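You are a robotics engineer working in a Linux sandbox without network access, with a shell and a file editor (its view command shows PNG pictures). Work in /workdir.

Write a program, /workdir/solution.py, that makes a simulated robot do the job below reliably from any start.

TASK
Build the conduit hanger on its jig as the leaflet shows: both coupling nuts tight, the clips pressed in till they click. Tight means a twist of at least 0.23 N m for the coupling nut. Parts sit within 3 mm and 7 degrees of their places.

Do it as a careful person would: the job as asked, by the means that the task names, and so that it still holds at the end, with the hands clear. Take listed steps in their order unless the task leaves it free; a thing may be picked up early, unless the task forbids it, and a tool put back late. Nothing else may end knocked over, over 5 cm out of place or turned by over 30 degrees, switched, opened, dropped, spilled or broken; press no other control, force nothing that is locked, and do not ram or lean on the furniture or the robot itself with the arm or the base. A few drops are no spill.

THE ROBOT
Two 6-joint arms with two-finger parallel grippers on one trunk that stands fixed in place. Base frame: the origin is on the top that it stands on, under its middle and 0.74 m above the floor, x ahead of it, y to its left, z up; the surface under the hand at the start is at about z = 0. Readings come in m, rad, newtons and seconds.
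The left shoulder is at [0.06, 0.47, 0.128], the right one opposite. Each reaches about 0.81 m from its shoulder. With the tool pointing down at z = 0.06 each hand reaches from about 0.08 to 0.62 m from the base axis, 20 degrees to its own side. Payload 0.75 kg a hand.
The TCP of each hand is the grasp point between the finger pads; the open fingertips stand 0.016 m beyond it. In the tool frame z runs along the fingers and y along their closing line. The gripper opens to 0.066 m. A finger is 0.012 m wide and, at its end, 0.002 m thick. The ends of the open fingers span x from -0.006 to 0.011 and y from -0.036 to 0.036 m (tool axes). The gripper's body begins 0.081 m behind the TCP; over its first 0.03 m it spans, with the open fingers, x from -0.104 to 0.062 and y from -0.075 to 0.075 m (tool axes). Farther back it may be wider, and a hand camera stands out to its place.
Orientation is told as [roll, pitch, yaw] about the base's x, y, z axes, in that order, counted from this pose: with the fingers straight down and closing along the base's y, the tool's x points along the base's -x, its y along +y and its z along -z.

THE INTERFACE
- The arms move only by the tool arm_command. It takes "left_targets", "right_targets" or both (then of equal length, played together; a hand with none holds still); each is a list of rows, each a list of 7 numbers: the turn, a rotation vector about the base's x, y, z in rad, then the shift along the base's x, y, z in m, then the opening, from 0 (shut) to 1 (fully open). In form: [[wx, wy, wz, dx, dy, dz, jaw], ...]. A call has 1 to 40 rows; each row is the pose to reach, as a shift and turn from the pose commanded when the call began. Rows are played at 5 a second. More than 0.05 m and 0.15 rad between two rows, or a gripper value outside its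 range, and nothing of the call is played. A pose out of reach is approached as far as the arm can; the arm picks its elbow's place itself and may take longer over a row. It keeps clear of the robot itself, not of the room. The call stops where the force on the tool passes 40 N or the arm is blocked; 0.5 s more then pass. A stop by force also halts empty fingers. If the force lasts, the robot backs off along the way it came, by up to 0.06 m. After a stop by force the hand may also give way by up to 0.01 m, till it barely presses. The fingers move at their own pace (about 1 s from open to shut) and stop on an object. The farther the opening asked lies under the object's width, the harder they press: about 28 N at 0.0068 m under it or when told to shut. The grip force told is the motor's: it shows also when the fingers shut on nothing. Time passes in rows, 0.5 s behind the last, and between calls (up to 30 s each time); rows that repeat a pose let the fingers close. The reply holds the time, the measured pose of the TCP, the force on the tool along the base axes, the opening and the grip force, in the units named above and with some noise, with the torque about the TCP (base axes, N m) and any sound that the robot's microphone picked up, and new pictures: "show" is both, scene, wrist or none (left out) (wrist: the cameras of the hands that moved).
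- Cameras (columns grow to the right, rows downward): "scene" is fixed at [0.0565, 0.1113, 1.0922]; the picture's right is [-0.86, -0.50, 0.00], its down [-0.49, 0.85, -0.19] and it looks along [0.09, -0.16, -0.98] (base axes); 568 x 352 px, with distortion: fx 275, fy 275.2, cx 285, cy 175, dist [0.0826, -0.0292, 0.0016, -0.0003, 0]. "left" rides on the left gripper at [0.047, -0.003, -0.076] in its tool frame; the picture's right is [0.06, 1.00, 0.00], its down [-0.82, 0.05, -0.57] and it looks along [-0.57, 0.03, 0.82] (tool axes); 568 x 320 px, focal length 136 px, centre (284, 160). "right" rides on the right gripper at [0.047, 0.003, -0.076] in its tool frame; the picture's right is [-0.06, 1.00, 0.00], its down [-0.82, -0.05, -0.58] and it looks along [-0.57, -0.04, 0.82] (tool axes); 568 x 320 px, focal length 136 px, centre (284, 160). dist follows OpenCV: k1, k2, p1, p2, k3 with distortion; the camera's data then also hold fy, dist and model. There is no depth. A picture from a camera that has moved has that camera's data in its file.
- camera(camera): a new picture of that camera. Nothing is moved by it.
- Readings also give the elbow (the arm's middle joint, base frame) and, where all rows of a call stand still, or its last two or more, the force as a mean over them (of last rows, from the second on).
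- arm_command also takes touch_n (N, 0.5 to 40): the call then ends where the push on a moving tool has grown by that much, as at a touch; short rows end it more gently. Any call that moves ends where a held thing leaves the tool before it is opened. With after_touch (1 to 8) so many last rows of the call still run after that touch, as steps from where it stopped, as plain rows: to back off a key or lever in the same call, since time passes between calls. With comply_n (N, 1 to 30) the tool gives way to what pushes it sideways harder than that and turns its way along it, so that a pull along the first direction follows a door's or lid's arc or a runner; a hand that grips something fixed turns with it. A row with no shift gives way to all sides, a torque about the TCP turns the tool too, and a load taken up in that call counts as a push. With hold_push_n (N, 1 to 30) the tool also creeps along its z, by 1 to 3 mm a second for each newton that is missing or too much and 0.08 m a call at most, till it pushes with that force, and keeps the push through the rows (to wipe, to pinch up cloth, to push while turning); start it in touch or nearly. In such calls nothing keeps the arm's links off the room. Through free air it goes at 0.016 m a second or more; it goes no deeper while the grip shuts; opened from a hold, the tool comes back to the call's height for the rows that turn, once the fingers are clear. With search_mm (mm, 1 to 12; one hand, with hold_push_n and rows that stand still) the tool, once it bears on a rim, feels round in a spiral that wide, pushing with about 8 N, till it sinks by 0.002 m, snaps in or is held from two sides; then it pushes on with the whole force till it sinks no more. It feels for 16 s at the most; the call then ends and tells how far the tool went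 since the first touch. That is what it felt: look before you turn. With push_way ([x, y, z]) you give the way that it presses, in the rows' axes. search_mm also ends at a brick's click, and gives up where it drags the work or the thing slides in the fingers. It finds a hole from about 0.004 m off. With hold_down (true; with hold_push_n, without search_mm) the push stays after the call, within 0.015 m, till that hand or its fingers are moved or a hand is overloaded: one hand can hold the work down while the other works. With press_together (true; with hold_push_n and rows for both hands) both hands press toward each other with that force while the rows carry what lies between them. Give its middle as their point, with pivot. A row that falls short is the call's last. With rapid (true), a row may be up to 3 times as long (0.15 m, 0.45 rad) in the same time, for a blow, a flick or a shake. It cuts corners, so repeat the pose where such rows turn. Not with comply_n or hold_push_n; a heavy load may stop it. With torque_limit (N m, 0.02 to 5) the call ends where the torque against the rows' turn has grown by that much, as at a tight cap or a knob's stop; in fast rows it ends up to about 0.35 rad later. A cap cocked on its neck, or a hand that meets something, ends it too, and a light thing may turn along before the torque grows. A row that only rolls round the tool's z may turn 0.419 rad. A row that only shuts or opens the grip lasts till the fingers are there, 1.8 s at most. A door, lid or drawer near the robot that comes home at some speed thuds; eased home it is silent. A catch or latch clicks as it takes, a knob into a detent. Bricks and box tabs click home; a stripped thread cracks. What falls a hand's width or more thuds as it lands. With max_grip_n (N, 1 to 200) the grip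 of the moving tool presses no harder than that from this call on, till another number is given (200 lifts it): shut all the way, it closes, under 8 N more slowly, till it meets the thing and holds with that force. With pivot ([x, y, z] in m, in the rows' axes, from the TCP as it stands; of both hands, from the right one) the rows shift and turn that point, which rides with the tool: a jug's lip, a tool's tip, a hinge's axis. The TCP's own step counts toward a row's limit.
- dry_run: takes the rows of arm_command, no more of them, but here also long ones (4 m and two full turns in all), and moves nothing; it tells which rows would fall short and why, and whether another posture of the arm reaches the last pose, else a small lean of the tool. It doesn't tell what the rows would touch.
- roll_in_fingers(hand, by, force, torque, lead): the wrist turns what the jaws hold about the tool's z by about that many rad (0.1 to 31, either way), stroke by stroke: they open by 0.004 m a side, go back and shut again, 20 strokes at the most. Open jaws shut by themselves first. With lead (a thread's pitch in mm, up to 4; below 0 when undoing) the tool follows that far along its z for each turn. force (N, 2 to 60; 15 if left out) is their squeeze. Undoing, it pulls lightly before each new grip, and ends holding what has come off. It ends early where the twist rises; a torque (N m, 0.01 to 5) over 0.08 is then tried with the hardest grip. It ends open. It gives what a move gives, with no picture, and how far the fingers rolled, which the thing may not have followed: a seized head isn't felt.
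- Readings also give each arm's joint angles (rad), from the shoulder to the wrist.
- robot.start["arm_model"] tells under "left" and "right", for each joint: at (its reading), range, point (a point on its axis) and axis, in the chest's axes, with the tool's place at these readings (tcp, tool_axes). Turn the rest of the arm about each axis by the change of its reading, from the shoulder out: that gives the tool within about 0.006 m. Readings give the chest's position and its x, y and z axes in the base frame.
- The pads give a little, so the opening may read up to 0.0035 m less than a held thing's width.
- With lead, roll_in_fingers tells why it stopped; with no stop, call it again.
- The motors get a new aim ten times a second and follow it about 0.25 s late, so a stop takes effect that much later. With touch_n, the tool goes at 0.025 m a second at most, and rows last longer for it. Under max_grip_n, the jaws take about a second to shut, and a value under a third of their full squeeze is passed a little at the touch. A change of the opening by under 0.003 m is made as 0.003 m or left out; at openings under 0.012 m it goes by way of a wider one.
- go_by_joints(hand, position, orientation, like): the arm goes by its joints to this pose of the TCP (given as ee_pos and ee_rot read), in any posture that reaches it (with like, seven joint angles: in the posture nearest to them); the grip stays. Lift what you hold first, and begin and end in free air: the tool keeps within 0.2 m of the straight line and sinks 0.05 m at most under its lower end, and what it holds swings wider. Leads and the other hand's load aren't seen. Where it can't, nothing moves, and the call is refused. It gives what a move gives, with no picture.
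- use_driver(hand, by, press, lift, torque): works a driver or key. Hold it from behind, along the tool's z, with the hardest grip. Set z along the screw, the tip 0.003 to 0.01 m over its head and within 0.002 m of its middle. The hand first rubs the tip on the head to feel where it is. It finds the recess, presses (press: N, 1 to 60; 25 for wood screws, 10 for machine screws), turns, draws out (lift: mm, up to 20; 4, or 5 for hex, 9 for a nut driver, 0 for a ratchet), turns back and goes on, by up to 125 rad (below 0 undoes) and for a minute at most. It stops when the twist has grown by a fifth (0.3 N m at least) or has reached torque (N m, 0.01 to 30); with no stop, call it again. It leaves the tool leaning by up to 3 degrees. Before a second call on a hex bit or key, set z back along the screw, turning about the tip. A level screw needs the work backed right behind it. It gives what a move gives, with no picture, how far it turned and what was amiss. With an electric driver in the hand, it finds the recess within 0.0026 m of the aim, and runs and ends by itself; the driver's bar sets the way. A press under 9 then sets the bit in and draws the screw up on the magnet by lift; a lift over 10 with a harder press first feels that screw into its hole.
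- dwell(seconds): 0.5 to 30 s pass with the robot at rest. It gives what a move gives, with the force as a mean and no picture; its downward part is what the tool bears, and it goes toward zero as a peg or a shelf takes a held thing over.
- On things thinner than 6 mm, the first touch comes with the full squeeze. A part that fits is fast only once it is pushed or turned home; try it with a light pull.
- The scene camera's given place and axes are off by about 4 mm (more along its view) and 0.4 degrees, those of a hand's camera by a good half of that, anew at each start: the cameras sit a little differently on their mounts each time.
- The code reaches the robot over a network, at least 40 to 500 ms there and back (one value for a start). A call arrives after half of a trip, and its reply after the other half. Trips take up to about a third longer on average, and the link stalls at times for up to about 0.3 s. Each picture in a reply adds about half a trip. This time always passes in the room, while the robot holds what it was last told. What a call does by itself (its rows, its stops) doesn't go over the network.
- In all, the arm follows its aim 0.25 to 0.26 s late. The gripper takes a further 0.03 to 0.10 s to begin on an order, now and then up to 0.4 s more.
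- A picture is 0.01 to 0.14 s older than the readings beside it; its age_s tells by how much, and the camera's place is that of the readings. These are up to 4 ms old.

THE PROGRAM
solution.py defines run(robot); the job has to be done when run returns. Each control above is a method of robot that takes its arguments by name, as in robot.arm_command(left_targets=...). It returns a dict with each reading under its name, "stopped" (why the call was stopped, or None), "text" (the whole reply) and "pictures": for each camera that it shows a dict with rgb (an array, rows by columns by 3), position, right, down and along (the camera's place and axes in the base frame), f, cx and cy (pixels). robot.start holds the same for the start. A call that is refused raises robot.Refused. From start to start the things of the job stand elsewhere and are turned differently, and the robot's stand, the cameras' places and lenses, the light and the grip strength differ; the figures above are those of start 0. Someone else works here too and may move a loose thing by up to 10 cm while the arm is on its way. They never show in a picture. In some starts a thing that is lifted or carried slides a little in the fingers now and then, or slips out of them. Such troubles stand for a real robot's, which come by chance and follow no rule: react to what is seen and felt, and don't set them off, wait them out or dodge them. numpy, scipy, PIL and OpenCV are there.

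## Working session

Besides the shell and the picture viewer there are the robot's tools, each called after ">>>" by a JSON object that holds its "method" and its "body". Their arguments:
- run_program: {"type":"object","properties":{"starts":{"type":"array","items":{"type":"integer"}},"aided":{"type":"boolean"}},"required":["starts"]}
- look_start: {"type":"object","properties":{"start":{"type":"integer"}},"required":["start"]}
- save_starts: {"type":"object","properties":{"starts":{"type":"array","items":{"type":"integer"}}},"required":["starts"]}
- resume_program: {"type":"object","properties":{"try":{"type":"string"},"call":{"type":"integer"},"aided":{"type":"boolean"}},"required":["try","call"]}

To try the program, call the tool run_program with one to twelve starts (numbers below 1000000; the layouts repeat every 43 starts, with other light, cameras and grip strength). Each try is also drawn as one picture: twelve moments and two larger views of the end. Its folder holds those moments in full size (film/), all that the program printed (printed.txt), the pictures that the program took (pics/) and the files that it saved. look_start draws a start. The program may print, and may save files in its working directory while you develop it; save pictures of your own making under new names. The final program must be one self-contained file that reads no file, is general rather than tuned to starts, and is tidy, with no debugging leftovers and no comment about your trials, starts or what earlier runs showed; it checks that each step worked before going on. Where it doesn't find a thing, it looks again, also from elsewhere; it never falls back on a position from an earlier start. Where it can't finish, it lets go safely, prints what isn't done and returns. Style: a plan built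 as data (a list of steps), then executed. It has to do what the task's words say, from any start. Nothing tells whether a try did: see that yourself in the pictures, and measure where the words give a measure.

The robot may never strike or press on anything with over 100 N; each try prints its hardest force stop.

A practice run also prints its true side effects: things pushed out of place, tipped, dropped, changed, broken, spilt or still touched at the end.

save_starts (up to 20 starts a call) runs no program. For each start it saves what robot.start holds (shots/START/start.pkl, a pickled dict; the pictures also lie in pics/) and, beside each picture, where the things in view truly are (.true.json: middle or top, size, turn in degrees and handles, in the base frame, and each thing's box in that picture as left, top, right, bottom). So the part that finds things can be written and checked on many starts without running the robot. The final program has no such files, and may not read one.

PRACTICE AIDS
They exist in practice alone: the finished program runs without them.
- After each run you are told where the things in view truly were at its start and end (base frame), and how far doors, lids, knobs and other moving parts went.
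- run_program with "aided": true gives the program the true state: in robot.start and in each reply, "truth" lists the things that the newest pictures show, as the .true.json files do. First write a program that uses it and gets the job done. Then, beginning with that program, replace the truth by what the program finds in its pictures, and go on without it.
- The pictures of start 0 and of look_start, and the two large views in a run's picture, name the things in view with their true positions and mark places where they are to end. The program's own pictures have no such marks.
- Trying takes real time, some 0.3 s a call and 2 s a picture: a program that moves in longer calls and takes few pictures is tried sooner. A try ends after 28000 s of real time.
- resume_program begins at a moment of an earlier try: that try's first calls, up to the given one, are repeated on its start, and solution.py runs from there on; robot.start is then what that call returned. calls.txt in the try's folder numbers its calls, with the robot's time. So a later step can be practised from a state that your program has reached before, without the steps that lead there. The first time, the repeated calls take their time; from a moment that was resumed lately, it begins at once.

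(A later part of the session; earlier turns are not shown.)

View /workdir/v/a.png

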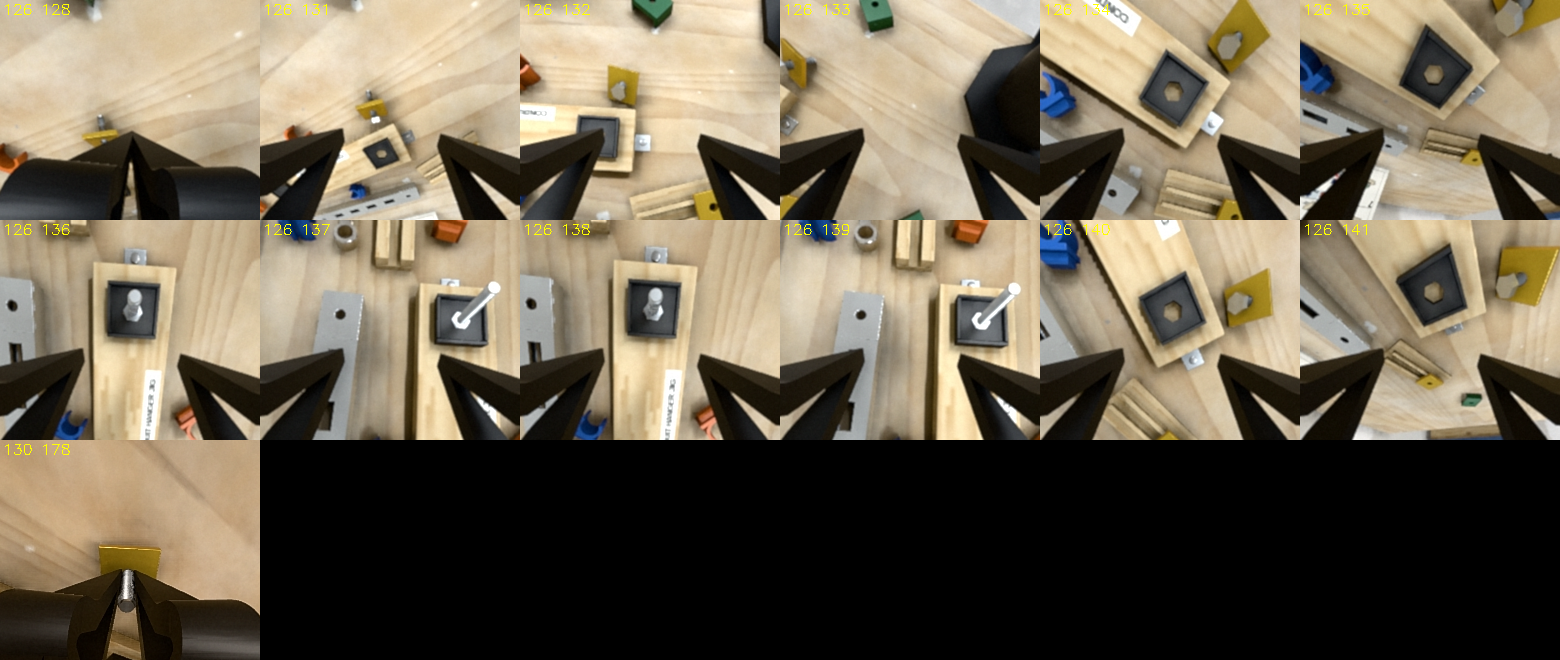

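```bash
cd /workdir; wc -l src/*; cat src/d_arm*
```

```text
   147 src/a_geometry.py
   137 src/b_shapes.py
   296 src/c_vision.py
   240 src/d_arm.py
   123 src/e_grips.py
   330 src/f_bench.py
   154 src/g_looking.py
   289 src/h_survey.py
   247 src/i_handling.py
   190 src/j_fitting.py
   185 src/k_job.py
  2338 total


# ---------------------------------------------------------------- one arm

FULL_GAP, EMPTY_GAP = 66 * MM, 4 * MM
JOINT_SCATTER = np.array([1.8, 2.2, 3.8, 2.2, 3.8, 2.6]) * 1e-3
# What an arm's readings leave out: the offsets of its six joints, then a step of its camera and a step of its foot.
ERROR_DOUBT = np.r_[0.02, 0.008, 0.008, 0.08, 0.07, 0.05, [0.003] * 3, [2 * MM] * 3, [0.005] * 3, [4.5 * MM] * 3]
TIP_DOUBT = 1.5 * MM
POSTURE_DOUBT = spread_of(0.1, 0.1, 0.4, 0.4)


class Arm:
    """Moves one arm in true coordinates, making up for its joints' friction and for the errors of its readings."""

    def __init__(self, robot, side):
        self.robot, self.side = robot, side
        self.errors = np.zeros(len(ERROR_DOUBT))
        self.extra_lead, self.opening, self.anchored = np.zeros((2, 6)), FULL_GAP, False
        self.held, self.grasp, self.first_grasp, self.shunned, self.clicked = None, np.eye(4), np.eye(4), [], False
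        self.take(robot.start)
        self.aim = self.q.copy()
        shot = robot.start['pictures'][side]
        axes = Rotation.from_matrix(np.array([shot['right'], shot['down'], shot['along']]).T).as_matrix()
        self.told_mount = inverse(forward(self.q, side)) @ frame(axes, shot['position'])
        self.warmth = Picture(shot, self.q, self.pose, self.told_mount, self.gap).warmth

    def take(self, reply):
        """Keep a reply's readings; the tool's pose is read more finely than the joints, so it sharpens them."""
        self.reply, self.gap, flip = reply, reply[self.side + '_finger_gap'], -SIDE[self.side]
        self.clicked |= any(sound in str(reply.get('heard')) for sound in ('snap', 'click'))
        q = np.array(reply[self.side + '_joint angles'])[[0, 1, 3, 4, 5, 6]] * [flip, 1, 1, flip, 1, flip]
        read = frame(Rotation.from_euler('xyz', reply[self.side + '_ee_rot']).as_matrix() @ FINGERS_DOWN,
                     reply[self.side + '_ee_pos'])
        weights = np.array([1, 1, 1, 10, 10, 10.0])
        self.q = q + np.linalg.lstsq(np.vstack([jacobian(q, self.side) * weights[:, None], np.eye(6)]),
                                     np.r_[step_to(read, forward(q, self.side)) * weights, np.zeros(6)], rcond=None)[0]

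    @contextlib.contextmanager
    def trying(self, tool):
        """If what is done with the tool at this pose ends in trouble, the pose is shunned from then on."""
        try:
            yield
        except Trouble:
            self.shunned.append(tool)
            raise

    def foot(self, errors):
        return nudged(shift(*shoulder(self.side)), errors[12:]) @ shift(*-shoulder(self.side))

    def tool_at(self, q, errors):
        return self.foot(errors) @ forward(q + errors[:6], self.side)

    def mount(self, errors):
        return nudged(self.told_mount, errors[6:12])

    def camera_at(self, q, errors):
        return self.tool_at(q, errors) @ self.mount(errors)

    @property
    def push(self):
        """The upward force on the tool, friction included."""
        return self.reply[self.side + '_wrist_force'][2]

    @property
    def twist(self):
        """The torque against a right-handed roll of the tool."""
        return -self.pose[:3, 2] @ self.reply[self.side + '_wrist_torque']

    @property
    def pose(self):
        return self.tool_at(self.q, self.errors)

    def joints(self, pose):
        return joints_for(inverse(self.foot(self.errors)) @ pose, self.side) - self.errors[:6]

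    def leads(self, q):
        """How far the aim must lie ahead of each joint to move it down (first row) or up (second row)."""
        g = gravity_torques(q, self.side)
        sag = np.array([0, -3.5 - 2.3 * g[1], -1.5 * g[2], -10 * g[3], -5 * g[4], 0])
        friction = np.array([1.8, 7.5 + 1.35 * abs(g[1]), 6.0, 1.5, 3.0, 1.5])
        return np.array([sag - friction, sag + friction]) * 1e-3 + self.extra_lead

    def call(self, control, **arguments):
        try:
            self.take(getattr(self.robot, control)(**arguments))
        except self.robot.Refused as refusal:
            raise Trouble('the robot refused a move (%s)' % refusal)

    def anchor(self):
        """Make the commanded pose known, in free air."""
        aim = self.q + self.leads(self.q).mean(0)
        pose = forward(aim, self.side)
        turn = Rotation.from_matrix(pose[:3, :3] @ FINGERS_DOWN).as_euler('xyz')
        self.call('go_by_joints', hand=self.side, position=list(pose[:3, 3]), orientation=list(turn),
                  like=list(self.reply[self.side + '_joint angles']))
        self.aim, self.anchored = aim, True

    def rows(self, poses, start):
        return {self.side + '_targets': [[*step_to(pose, start), self.opening / FULL_GAP] for pose in poses]}

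    def play(self, aims, **options):
        """Command these joint aims, one row each, or more where they lie too far apart."""
        poses = [forward(self.aim, self.side)]
        for before, after in zip([self.aim] + aims, aims):
            step = step_to(forward(after, self.side), poses[-1])
            widest = 0.14 if abs(after - before)[:5].any() else 0.4
            count = int(max(length(step[:3]) / widest, length(step[3:]) / 0.045)) + 1
            poses += [forward(before + (after - before) * (k + 1) / count, self.side) for k in range(count)]
        for first in range(0, len(poses) - 1, 40):
            rows = self.rows(poses[first + 1:first + 41], poses[first])
            self.call('arm_command', **rows, **(options if first + 41 >= len(poses) else {}))
            if self.reply['stopped'] or 'out of reach' in self.reply['text']:
                self.aim, self.anchored = self.q.copy(), False
                return False
        self.aim = aims[-1]
        return True

    def aims(self, path):
        """Aims that lead joint targets by what friction and weight need, and the way that each joint moves last."""
        aims, before, lead, ways = [], self.q, self.aim - self.q, np.zeros(6, int)
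        for q in path:
            moving, leads = abs(q - before) > 0.1 * JOINT_SCATTER, self.leads(q)
            ways = np.where(moving, np.sign(q - before), ways).astype(int)
            lead = np.where(ways > 0, leads[1], np.where(ways < 0, leads[0], np.clip(lead, *np.sort(leads, 0))))
            aims.append(q + lead)
            before = np.where(moving, q, before)
        return aims, ways

    def reaches(self, path):
        """Whether the robot, asked beforehand, would follow joint targets without stopping short of its own body."""
        poses = [forward(aim, self.side) for aim in self.aims(path)[0][::-(len(path) // 40 + 1)][::-1]]
        try:
            return 'body' not in self.robot.dry_run(**self.rows(poses, forward(self.aim, self.side)))['text']
        except self.robot.Refused:
            return True

    def follow(self, path, rest=3, learn=True, **options):
        """Run through joint targets, and learn from the miss."""
        aims, ways = self.aims(path)
        done = self.play(aims + aims[-1:] * rest, **options)
        if done and learn and rest > 1:
            miss = (path[-1] - self.q) * (ways != 0)
            sure = miss ** 2 / (miss ** 2 + (3 * JOINT_SCATTER) ** 2)
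            for row, way in enumerate((-1, 1)):
                self.extra_lead[row] += miss * np.where(ways == way, 0.25 + 0.55 * sure, 0.15 + 0.55 * sure)
        return done

    def line(self, goal, start=None, pace=20 * MM):
        """Joint targets along the straight way to a pose."""
        start = self.pose if start is None else start
        step = step_to(goal, start)
        count = int(max(length(step[3:]) / pace, length(step[:3]) / 0.1)) + 1
        path = [self.joints(nudged(start, step * (k + 1) / count)) for k in range(count)]
        if np.isnan(path).any():
            raise Trouble('a straight move leaves the reach')
        return path

    def swing(self, start, goal):
        """Joint targets along the straight way in joint space."""
        poses = [forward(start + (goal - start) * t, self.side) for t in np.linspace(0, 1, 9)]
        steps = np.array([step_to(b, a) for a, b in zip(poses, poses[1:])])
        count = int(8 * max(np.linalg.norm(steps[:, :3], axis=1).max() / 0.13,
                            np.linalg.norm(steps[:, 3:], axis=1).max() / 0.038)) + 1
        return [start + (goal - start) * (k + 1) / count for k in range(count)]

    def sink(self, depth):
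        """Lower the aim straight down, with the joints' leads as they are."""
        change = self.joints(shift(z=-depth) @ self.pose) - self.joints(self.pose)
        return self.play([self.aim + change * share for share in (0.5, 1, 1, 1)])

    def roll(self, angle, pace, **options):
        """Turn the last joint alone."""
        count = int(abs(angle) / pace) + 1
        angles = [angle * min(1, (k + 1) / count) for k in range(count + 2)]
        return self.play([self.aim + np.r_[np.zeros(5), each] for each in angles], **options)

    def relax(self):
        """Stop pressing on whatever the tool touches."""
        self.play([self.q + self.leads(self.q).mean(0)] * 2)

    def set_jaws(self, opening, **options):
        self.opening = float(np.clip(opening, 0, FULL_GAP))
        self.play([self.aim], **options)

    def picture(self):
        """What the hand's camera shows now; the last reply's picture serves if it has one."""
        shot = self.reply['pictures'].get(self.side)
        if shot is None:
            self.play([self.aim], show='wrist')
            shot = self.reply['pictures'][self.side]
        return Picture(shot, self.q, self.pose, self.mount(self.errors), self.gap, self.warmth)


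class Calibration:
    """Finds both arms' reading errors and the jig's place from the poses at which the cameras saw its pockets."""

    def __init__(self, arms, jig):
        self.arms, self.first_jig, self.jig, self.sightings = arms, jig, jig, []
        self.doubt = np.r_[ERROR_DOUBT, ERROR_DOUBT, 0.1, 0.03, 0.03]
        self.values = np.zeros(len(self.doubt))

    def add(self, arm, picture, fit, offset):
        """Take in a fit of something that sits at this offset on the jig."""
        unsure = np.linalg.inv(fit.information + np.eye(6)) + posture_spread(picture, fit.pose[:3, 3])
        weight = np.linalg.cholesky(np.linalg.inv(unsure)).T
        self.sightings.append((arm, picture.q, picture.pose, fit.pose, offset, weight))

    def unpack(self, values):
        return dict(zip(self.arms, values[:-3].reshape(2, -1))), nudged(self.first_jig, np.r_[0, 0, values[-3:], 0])

    def misses(self, values):
        errors, jig = self.unpack(values)
        return np.array([weight @ step_to(camera @ inverse(arm.camera_at(q, errors[arm])) @ jig @ offset, seen)
                         for arm, q, camera, seen, offset, weight in self.sightings]).reshape(-1, 6)

    def misfit(self, values):
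        """Wild sightings count for little; straight ahead of the shoulder the fingertips lie about as read."""
        misses, tips = self.misses(values), []
        for arm, errors in self.unpack(values)[0].items():
            ahead = tool_pose(shoulder(arm.side) + [0.34, 0, -0.08])
            tips += list(arm.tool_at(joints_for(ahead, arm.side), errors)[:3, 3] - ahead[:3, 3])
        misses /= np.sqrt(1 + np.linalg.norm(misses, axis=1, keepdims=True) / 6)
        return np.r_[misses.ravel(), np.array(tips) / TIP_DOUBT, values / self.doubt]

    def solve(self):
        self.values = least_squares(self.misfit, self.values, x_scale=self.doubt, max_nfev=3).x
        errors, self.jig = self.unpack(self.values)
        for arm in self.arms:
            arm.errors = errors[arm]

    def agreeing(self, arm):
        """How many of an arm's sightings the result explains."""
        misses = self.misses(self.values)
        return sum(sighting[0] is arm and length(miss) < 5 for sighting, miss in zip(self.sightings, misses))


def posture_spread(picture, point):
    """The camera's own unsteadiness, as a step about a point that it looks at."""
    return spread_about(POSTURE_DOUBT, np.eye(3), picture.pose[:3, 3], point)
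```

```bash
cd /workdir; cat src/g_looking*; cat src/i_handling*
```

```text
# ---------------------------------------------------------------- looking at things

ALONE = np.eye(4)
LEAST_SUPPORT, LEAST_LIKENESS = 0.13, 0.6
PARKING = {side: tool_pose([0.27, 0.5 * way, 0.22]) for side, way in SIDE.items()}


def yaws_of(kind, rest, step):
    """Turns about the upright, this far apart, that make a resting part look different."""
    period = 2 * np.pi / sum((rest @ twin @ inverse(rest))[2, 2] > 0.999 for twin in kind.twins)
    return np.arange(0, period - 0.01, step)


def refit(pictures, part, doubts, bench):
    """A part's pose fitted anew, given doubts about it as for spread_of."""
    solid, (tilt, turn, slide, rise) = part.kind.solid, doubts
    spread = spread_of(min(tilt, 0.15 / solid.radius), min(turn, 0.15 / solid.radius), slide, rise)
    return Fit(pictures, [(solid, ALONE)], part.pose, spread_about(spread, np.eye(3), part.middle, part.pose[:3, 3]),
               bench.items(part))


def patch_for(pictures, solid, place, reach):
    return Patch(pictures, solid.ink, place, 1.2 * solid.radius + reach + 18 * MM, max(MM, solid.radius / 50))


def best_matches(patch, guesses, reach):
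    """The three best of some (kind, rest, pose of its floor), each slid to where it matches: (merit, guess)."""
    matches = []
    for kind, rest, floor in guesses:
        merit, pose = patch.match([(kind.solid, ALONE)], floor @ rest, reach)
        matches.append((merit, (kind, rest, pose @ inverse(rest))))
    return sorted(matches, key=lambda match: -match[0])[:3]


def propped(kind, rest, floor):
    """A guess as it is, and with either end of the part propped up."""
    lean = min(13 * DEG, 0.0105 / kind.solid.radius)
    return [(kind, rest, floor @ frame(rot_y(way * lean), UP * rise * lean * kind.solid.radius))
            for way in (0, 1, -1) for rise in (0, 0.85)]


def recognise(pictures, kinds, place, reach, bench, floors):
    """The best of all ways that one of these kinds could rest near a place: (likeness, part).

    The heights that it may rest on are tried in turn while the match is poor; the first is the likeliest. So are the
    kinds that are still missing on the bench. On the jig a part may lean.
    """
    solid, results = max((kind.solid for kind in kinds), key=lambda solid: solid.radius), []
    step, reach = min(20 * DEG, 0.008 / solid.radius), max(reach, solid.radius / 2)
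    uneven = bench.raised[cells(place)]
    for index, floor in enumerate(floors):
        if any(likeness > 1.05 for likeness, _ in results):
            break
        if any(abs(floor - tried) < 3 * MM for tried in floors[:index]):
            continue
        patch = patch_for(pictures, solid, [*place[:2], floor + 12 * MM], reach)
        matches = best_matches(patch, [(kind, rest, frame(rot_z(yaw), [*place[:2], floor])) for kind in kinds
                                       for rest in kind.rests for yaw in yaws_of(kind, rest, step)], reach)
        if uneven:
            matches = best_matches(patch, [each for _, guess in matches for each in propped(*guess)], reach)
        for merit, (kind, rest, pose) in matches:
            fit = refit(pictures, Part(kind, pose @ rest), (4, 7, 1.5, 2) if uneven else (0.2, 7, 1.5, 1), bench)
            part = Part(kind, fit.pose)
            on_spanner = kind.solid.ink == 'metal' and bench.spanner[cells(part.middle)]
            doubt = 0.1 * (index > 0 and not uneven) + 0.15 * (not bench.missing(kind.name)) + 0.5 * on_spanner
            results.append((merit + fit.support - doubt, part))
    return max(results, key=lambda result: result[0])


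def viewpoints(point):
    """Tool poses from which the hand's camera has a point in its free view, and the camera's offset from it."""
    tools = []
    for yaw, pitch, distance, aside in itertools.product(np.arange(12) * np.pi / 6, np.radians([0, -22, 22, -42, 42]),
                                                         (0.14, 0.18, 0.24, 0.31), (0, -0.5, 0.5)):
        tools.append(tool_pose(point, yaw, pitch) @ shift(0.12 * distance - 0.047, aside * distance, 0.076 - distance))
    tools = np.array(tools)
    return tools, placed(tools, np.array([[0.047, 0, -0.076]]))[:, 0] - point


class Looker:
    """Both arms and what they know of the table; moves them safely and takes pictures."""

    def __init__(self, robot):
        self.robot, self.bench = robot, Bench()
        self.arms = [Arm(robot, side) for side in SIDE]

    def heed(self, arm, went_through):
        """Raise Trouble if a move was stopped, after easing the arm off, or if it lost the held part."""
        reason = arm.reply['stopped'] or 'a pose was out of reach'
        if not went_through:
            arm.follow(arm.swing(arm.q, lifted(arm, arm.pose, 15 * MM)), rest=1)
            arm.anchor()
            raise Trouble(reason)
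        if arm.held and arm.gap < EMPTY_GAP:
            raise Trouble('it slipped out of the fingers')

    def move(self, arm, path, **options):
        self.heed(arm, arm.follow(path, **options))

    def way_to(self, arm, goal):
        """Park the other arm, and find a free way to a pose."""
        for other in self.arms:
            if other is not arm and length(other.pose[:3, 3] - PARKING[other.side][:3, 3]) > 0.04:
                self.move(other, route(other, Relief(self.bench, other.held), PARKING[other.side]), rest=0)
        return route(arm, Relief(self.bench, arm.held), goal)

    def travel(self, arm, goal, **options):
        with arm.trying(goal):
            self.move(arm, self.way_to(arm, goal), **options)

    def can_go(self, arm, first, *onward):
        """Whether the arm can travel to a pose and go on straight to others; near its body the robot is asked."""
        try:
            path = self.way_to(arm, first)
            for start, goal in zip((first, *onward), onward):
                path += arm.line(goal, start)
        except Trouble:
            return False
        tools = np.array([forward(q, arm.side) for q in path])
        return body_room(arm.side, tools, np.array(path), arm.opening).min() > 30 * MM or arm.reaches(path)

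    def view_costs(self, arm, point, earlier, nearest):
        tools, offsets = viewpoints(point)
        distances = np.linalg.norm(offsets, axis=1)
        ways = offsets / distances[:, None]
        costs = (posture_cost(arm, tools, FULL_GAP) + 12 * distances + 5 * (distances < nearest)
                 + 3 * (0.85 - ways[:, 2]).clip(0))
        for picture in earlier:
            before = picture.pose[:3, 3] - point
            costs += 9 * (ways @ before / length(before) - 0.75).clip(0)
        some, relief = np.isfinite(costs), Relief(self.bench)
        sights = point + offsets[some, None] * np.linspace(0.25, 1, 8)[:, None]
        hidden = rooms(sights, relief.tight)[0] < 0
        costs[some] += (relief.cost(shift(z=-18 * MM) @ tools[some], FULL_GAP) + 3 * hidden
                        + 0.25 * abs(arm.joints(tools[some]) - arm.q).max(1))
        return tools, costs

    def look_at(self, point, earlier=(), arm=None, nearest=0.0):
        """A close picture of a point, from another side than the earlier ones: (arm, picture)."""
        arms = self.arms if arm is None else [arm]
        tools, costs = zip(*(self.view_costs(each, point, earlier, nearest) for each in arms))
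        costs = np.array(costs) + [[0.6 * (length(each.pose[:3, 3] - point) > 0.25)] for each in arms]
        for which, index in zip(*np.unravel_index(np.argsort(costs, None)[:12], costs.shape)):
            arms[which].opening = FULL_GAP
            if np.isfinite(costs[which, index]) and self.can_go(arms[which], tools[which][index]):
                self.travel(arms[which], tools[which][index], rest=2, show='wrist')
                return arms[which], arms[which].picture()
        raise Trouble('a place cannot be looked at')

    def two_looks(self, point, arm=None):
        arm, first = self.look_at(point, arm=arm)
        return [first, self.look_at(point, [first], arm)[1]]


# ---------------------------------------------------------------- picking up and putting down

FIRM_GRASP = np.diag(np.r_[np.array([0.7, 2, 0.7]) * DEG, np.array([1.0, 0.4, 1.8]) * MM] ** 2)
SLIPPED_GRASP = np.diag(np.r_[np.array([2.5, 10, 5]) * DEG, np.array([4, 0.6, 4]) * MM] ** 2)
PADS = np.array([PAD_MIDDLE, 0, TIP - 5 * MM])
FLOORS = [0.0, 8 * MM, 16 * MM]


def soundest(fits):
    """Of fits with ever wider doubts, the first, unless a later one is clearly better."""
    margin = 0.9 / np.sqrt(fits[0].count + 10)
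    return fits[np.argmax([fit.support - margin * index ** 0.3 for index, fit in enumerate(fits)])]


def explained(fit):
    """How many edge points of a fit agree with the picture, beyond those that chance would give."""
    return (fit.support - 0.15) * min(fit.count, 100)


def slid_grasps(arm):
    """How the held part would sit after sliding far down between the pads, and swinging about them."""
    return [frame(rot_y(turn), PADS) @ shift(*-arm.pose[2, :3] * slide - PADS) @ arm.grasp
            for turn, slide in spread_over((-50 * DEG, 50 * DEG, 5), (0, 30 * MM, 4))]


def look_alikes(kind):
    names = next(names for names, _ in SEARCHES if kind.name in names)
    return [kind] + [KINDS[name] for name in names if name != kind.name]


def resting_place(arm, bench):
    """A pose on the bare table in which this arm can leave the part as it holds it now; askew only if need be."""
    kind, relief = arm.held.kind, Relief(bench, arm.held)
    turns = [(rest @ twin @ inverse(arm.grasp) @ frame(rot_y(lean)), 15 * abs(lean)) for rest in kind.rests[:2]
             for twin in kind.twins for lean in np.radians([0, 15, -15, 30, -30, 45, -45])] + [(arm.pose, 12.0)]
    tools, costs = map(np.array, zip(*[(frame(yaw @ turn[:3, :3]), cost) for turn, cost in turns if turn[2, 2] < 0.1
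                                       for yaw in turns_about_z(12)]))
    spots = np.repeat(bench.free_spots(relief), len(tools), 0)
    tools, costs = np.resize(tools, (len(spots), 4, 4)), np.resize(costs, len(spots))
    corners = placed(tools @ arm.grasp, kind.solid.corners)
    tools[:, :3, 3] = np.c_[spots - corners[..., :2].mean(1), -corners[..., 2].min(1)]
    covered = relief.doubtful[cells(placed(tools @ arm.grasp, kind.skin))].max(1) > 0
    costs += (posture_cost(arm, tools, arm.gap) + posture_cost(arm, shift(z=0.03) @ tools, arm.gap) + 3 * tools[:, 2, 2]
              + relief.cost(shift(z=4 * MM) @ tools, arm.gap + SPARE_GAP).clip(0, 60) + 20 * covered
              + 3 * np.linalg.norm(tools[:, :3, 3] - arm.pose[:3, 3], axis=1))
    return tools[costs.argmin()] @ arm.grasp


class Handler(Surveyor):
    """Studies loose parts, picks them up and puts them down."""

    def identify(self, pictures, part):
        """What close pictures show at a part's last known place: (likeness, part)."""
        bench, place = self.bench, part.middle
        views = bench.sifted(pictures, part.kind.solid.ink)
        floors = bench.floors(place, [max(0.0, part.bottom), *FLOORS])
        likeness, found = recognise(views, look_alikes(part.kind), place, 14 * MM, bench, floors)
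        fits = [refit(pictures, found, (0.3, 3, 1, 1.5), bench)]
        for _ in range(2):
            fits.append(refit(pictures, Part(found.kind, soundest(fits).pose), (9, 5, 1.5, 2.5), bench))
        note(' study', found.kind.name, 'rest', found.kind.tilts(found.pose).argmin(), '%.2f' % likeness, np.array([f.support * 100 for f in fits]), step_to(soundest(fits).pose, found.pose) * 1e3, Part(found.kind, soundest(fits).pose).middle * 1e3, (found.middle - place) * 1e3)
        found.pose, found.support = soundest(fits).pose, soundest(fits).support
        return likeness + found.support - fits[0].support, found

    def study(self, part):
        """Pin a loose part down from two close looks; if it is not there, look for it."""
        bench, name, place = self.bench, part.kind.name, part.middle
        pictures = self.two_looks(place)
        bench.parts.remove(part)
        likeness, found = self.identify(pictures, part)
        if likeness > LEAST_LIKENESS:
            if not bench.missing(found.kind.name):
                bench.parts = [other for other in bench.parts if other.kind is not found.kind or other.fitted]
            part.kind, part.studied, part.support = found.kind, True, found.support
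            part.rest_at(found.pose)
            bench.parts.append(part)
            if part.askew or part.bottom > 3 * MM:
                bench.mind_ground(part)
            note(tell=part)
        else:
            bench.misleading |= np.linalg.norm(PLACES - place[:2], axis=2) < 12 * MM
        if part.kind.name != name or not part.studied:
            self.look_around(place)
            raise Trouble('no %s lies where one was seen' % name)

    def go_straight(self, arm, goal, pace=12 * MM, **options):
        self.move(arm, arm.line(goal, pace=pace), **options)

    def approach(self, arm, goal, away, **options):
        """Draw back a little and come to a pose again, so that the joints' friction always acts the same way."""
        back = shift(*away * 7 * MM) @ goal
        self.move(arm, arm.line(back, pace=8 * MM) + arm.line(goal, back, pace=4 * MM), **options)

    def headroom(self, part, pose):
        """How far above a pose a part clears everything beneath it."""
        skin = carry(pose, part.kind.skin)
        return max(0.0, Relief(self.bench, part).wide[cells(skin)].max() - skin[:, 2].min())

    def close_at(self, arm, tool):
        """Move the open fingers in to a pose and, if they get there, shut them; returns their miss in tool axes."""
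        self.go_straight(arm, tool, touch_n=14)
        for allowed in np.array([1.4, 1.7, 2, 2.5]) * MM:
            if length(step_to(tool, arm.pose)[3:]) > allowed:
                note('a%.1f' % (length(step_to(tool, arm.pose)[3:]) * 1e3), end=' ')
                self.approach(arm, tool, -tool[:3, 2], touch_n=14)
        short = step_to(tool, arm.pose)[3:] @ tool[:3, :3]
        note('short', short * 1e3, 'push %.0f' % arm.push, end=' ')
        if length(short) < 4 * MM:
            arm.set_jaws(0)
        note('gap %.1f' % (arm.gap * 1e3), 'N %.0f' % arm.reply[arm.side + '_gripper_force'])
        return short

    def take(self, part, transfer):
        """Grip a part and lift it."""
        arm, tool = transfer.arm, transfer.tool
        arm.opening, part.pose, part.studied = transfer.opening, tool @ transfer.grasp, False
        self.travel(arm, tool @ shift(z=-BACK_OFF), show='wrist')
        fit = refit([arm.picture()], part, (0.3, 3, 2.5, 0.8), self.bench)
        note(' take', arm.side, 'pitch %.0f w %.0f' % (np.degrees(np.arcsin(-tool[2, 0])), transfer.width * 1e3), 'final' * int(transfer.final), '%.2f %d' % (fit.support, fit.count), step_to(fit.pose, part.pose)[2:] * 1e3, end=' ')
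        if fit.support < min(LEAST_SUPPORT * (2 if part.kind.long else 1), part.support / 2):
            raise Trouble('the %s has moved' % part.kind.name)
        part.rest_at(fit.pose)
        tool = part.pose @ inverse(transfer.grasp)
        with arm.trying(tool):
            short = self.close_at(arm, tool)
            if not (EMPTY_GAP if transfer.skewed else transfer.width - 4.5 * MM) < arm.gap < transfer.width + 2.5 * MM:
                self.back_off(arm, transfer.width)
                raise Trouble('the fingers did not close well on the %s' % part.kind.name)
        arm.held = part
        arm.grasp = arm.first_grasp = shift(*short * [1, 0, 1]) @ transfer.grasp
        self.go_straight(arm, shift(z=max(20 * MM, self.headroom(part, part.pose) + 5 * MM)) @ arm.pose, rest=1)

    def see_held(self, arm, picture, goal):
        """Find how the held part sits between the fingers; it may have slid or turned so that a goal is barred."""
        def fitted(grasp, doubt):
            pose = arm.pose @ grasp
            spread = spread_about(doubt, arm.pose[:3, :3], carry(arm.pose, PADS), pose[:3, 3])
            spread[:3, :3] += np.outer(pose[:3, 2], pose[:3, 2]) * (2 * kind.yaw_doubt) ** 2
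            return Fit([view], [(kind.solid, ALONE)], pose, spread, others)
        kind, others = arm.held.kind, self.bench.items(arm.held)
        view = picture.without([item for item in others if item[0].ink == kind.solid.ink and item[0].radius < 0.1])
        fits = [fitted(arm.first_grasp, FIRM_GRASP), fitted(arm.grasp, FIRM_GRASP), fitted(arm.grasp, SLIPPED_GRASP)]
        fit = soundest(fits)
        note('  held %.2f %.2f %.2f #%d %d' % (*[f.support for f in fits], fits.index(fit), fit.count), step_to(inverse(arm.pose) @ fit.pose, arm.first_grasp) * 1e3, end=' ')
        if fit.support < 0.45:
            slid = max((fitted(grasp, SLIPPED_GRASP) for grasp in slid_grasps(arm)), key=explained)
            note('(%.0f %.0f)' % (explained(fit), explained(slid)), end=' ')
            if explained(slid) > max(0, *map(explained, fits)) + 15:
                arm.grasp = arm.first_grasp = inverse(arm.pose) @ slid.pose
                raise Trouble('the %s has slid in the fingers' % kind.name)
        if fit.support > LEAST_SUPPORT:
            arm.grasp = inverse(arm.pose) @ fit.pose
        tools = shift(z=4 * MM) @ [goal @ inverse(arm.grasp)]
        if length(step_to(arm.grasp, arm.first_grasp)[:3]) > 6 * DEG and np.isinf(
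                posture_cost(arm, tools, arm.gap) + Relief(self.bench, arm.held).cost(tools, arm.gap)).any():
            raise Trouble('the %s has turned in the fingers' % kind.name)
        return fit.support > LEAST_SUPPORT

    def hover(self, arm, pose, tolerance=0.6 * MM):
        """Bring the held part to a pose from above, again and again till it comes to rest near enough."""
        for attempt in range(10):
            self.approach(arm, pose @ inverse(arm.grasp), UP)
            miss = step_to(pose, arm.pose @ arm.grasp)
            aside = length(miss[3:5]) + 0.6 * min(arm.held.kind.reach, HALF_SPAN) * abs(miss[2])
            note('h%.1f' % (1e3 * aside), end=' ')
            if aside < tolerance + 0.1 * MM * attempt and abs(miss[5]) < 2.5 * MM:
                break

    def lower(self, arm, pose, firmness=6.0, deepest=6 * MM):
        """Feel the held part down toward a pose; returns how far above that it came to bear."""
        def height():
            return (arm.pose @ arm.grasp)[2, 3] - pose[2, 3]
        free, first = arm.push, height()
        aimed = first
        while aimed > -deepest and arm.push - free < firmness:
            step = 7 * MM if 10 * MM < aimed < first - 11 * MM else 2.5 * MM
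            self.heed(arm, arm.sink(step))
            aimed -= step
        note('lower %.1f aimed %.1f push %.0f>%.0f' % (height() * 1e3, aimed * 1e3, free, arm.push), step_to(arm.pose @ arm.grasp, pose)[2:5] * 1e3)
        return height()

    def back_off(self, arm, width):
        """Open the fingers around something this wide and draw them away."""
        arm.relax()
        arm.set_jaws(width + SPARE_GAP)
        self.go_straight(arm, arm.pose @ shift(z=-BACK_OFF), show='wrist', learn=False)

    def let_go(self, arm, pose):
        """Release the held part at a pose, and take a picture of it."""
        arm.held.pose, arm.held = pose, None
        self.back_off(arm, arm.gap)
        return arm.picture()

    def put_down(self, arm, pose=None):
        """Leave the held part on the table: at a planned pose, or without one wherever it suits."""
        part, planned = arm.held, pose is not None
        part.pose = pose = pose if planned else resting_place(arm, self.bench)
        self.travel(arm, shift(z=20 * MM) @ pose @ inverse(arm.grasp), show='wrist')
        seen = self.see_held(arm, arm.picture(), pose)
        with arm.trying(pose @ inverse(arm.grasp)):
            self.hover(arm, shift(z=(5 if seen else 20) * MM) @ pose, 3 * MM)
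            if self.lower(arm, pose, 5.0, (3 if seen else 15) * MM) > 4 * MM and planned and seen:
                self.bench.mind_ground(part)
                self.go_straight(arm, shift(z=20 * MM) @ arm.pose, learn=False)
                raise Trouble('something lies where the %s was to be put down' % part.kind.name)
        fit = refit([self.let_go(arm, pose)], part, (0.3, 4, 2, 0.5), self.bench)
        note('  left %.2f' % fit.support, step_to(fit.pose, pose)[2:] * 1e3)
        part.studied, part.support = fit.support > 0.3 and not part.askew, fit.support
        part.rest_at(fit.pose if part.studied else pose)
        note(tell=part)

    def plan_transfer(self, part, goals, aside):
        """The best next pick and place among those whose grip the arm can really get to."""
        for _ in range(12):
            transfer = next_transfer(self.arms, self.bench, part, goals, aside)
            arm, tool = transfer.arm, transfer.tool
            arm.opening = transfer.opening
            if self.can_go(arm, tool @ shift(z=-BACK_OFF), tool, shift(z=20 * MM) @ tool):
                return transfer
            note('(no reach)', end=' ')
            arm.shunned.append(tool)
        raise Trouble('no hand gets to the %s' % part.kind.name)

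    def fetch(self, part, goals, aside=False):
        """Regrip a part till a hand holds it as its place needs, or just move it aside; returns the last transfer."""
        for _ in range(5):
            if not part.studied:
                self.study(part)
            transfer = self.plan_transfer(part, goals, aside)
            self.take(part, transfer)
            if not transfer.final:
                self.put_down(transfer.arm, transfer.target)
            if transfer.final or aside:
                return transfer
        raise Trouble('the %s did not come to lie as planned' % part.kind.name)

    def empty_hands(self):
        """Set down what a hand still holds, and look for what has slipped out of it."""
        for arm in self.arms:
            if arm.held and arm.gap > EMPTY_GAP:
                self.put_down(arm)
            elif arm.held:
                self.bench.parts.remove(arm.held)
                arm.held = None
                self.look_around(arm.pose[:3, 3] * [1, 1, 0])
```

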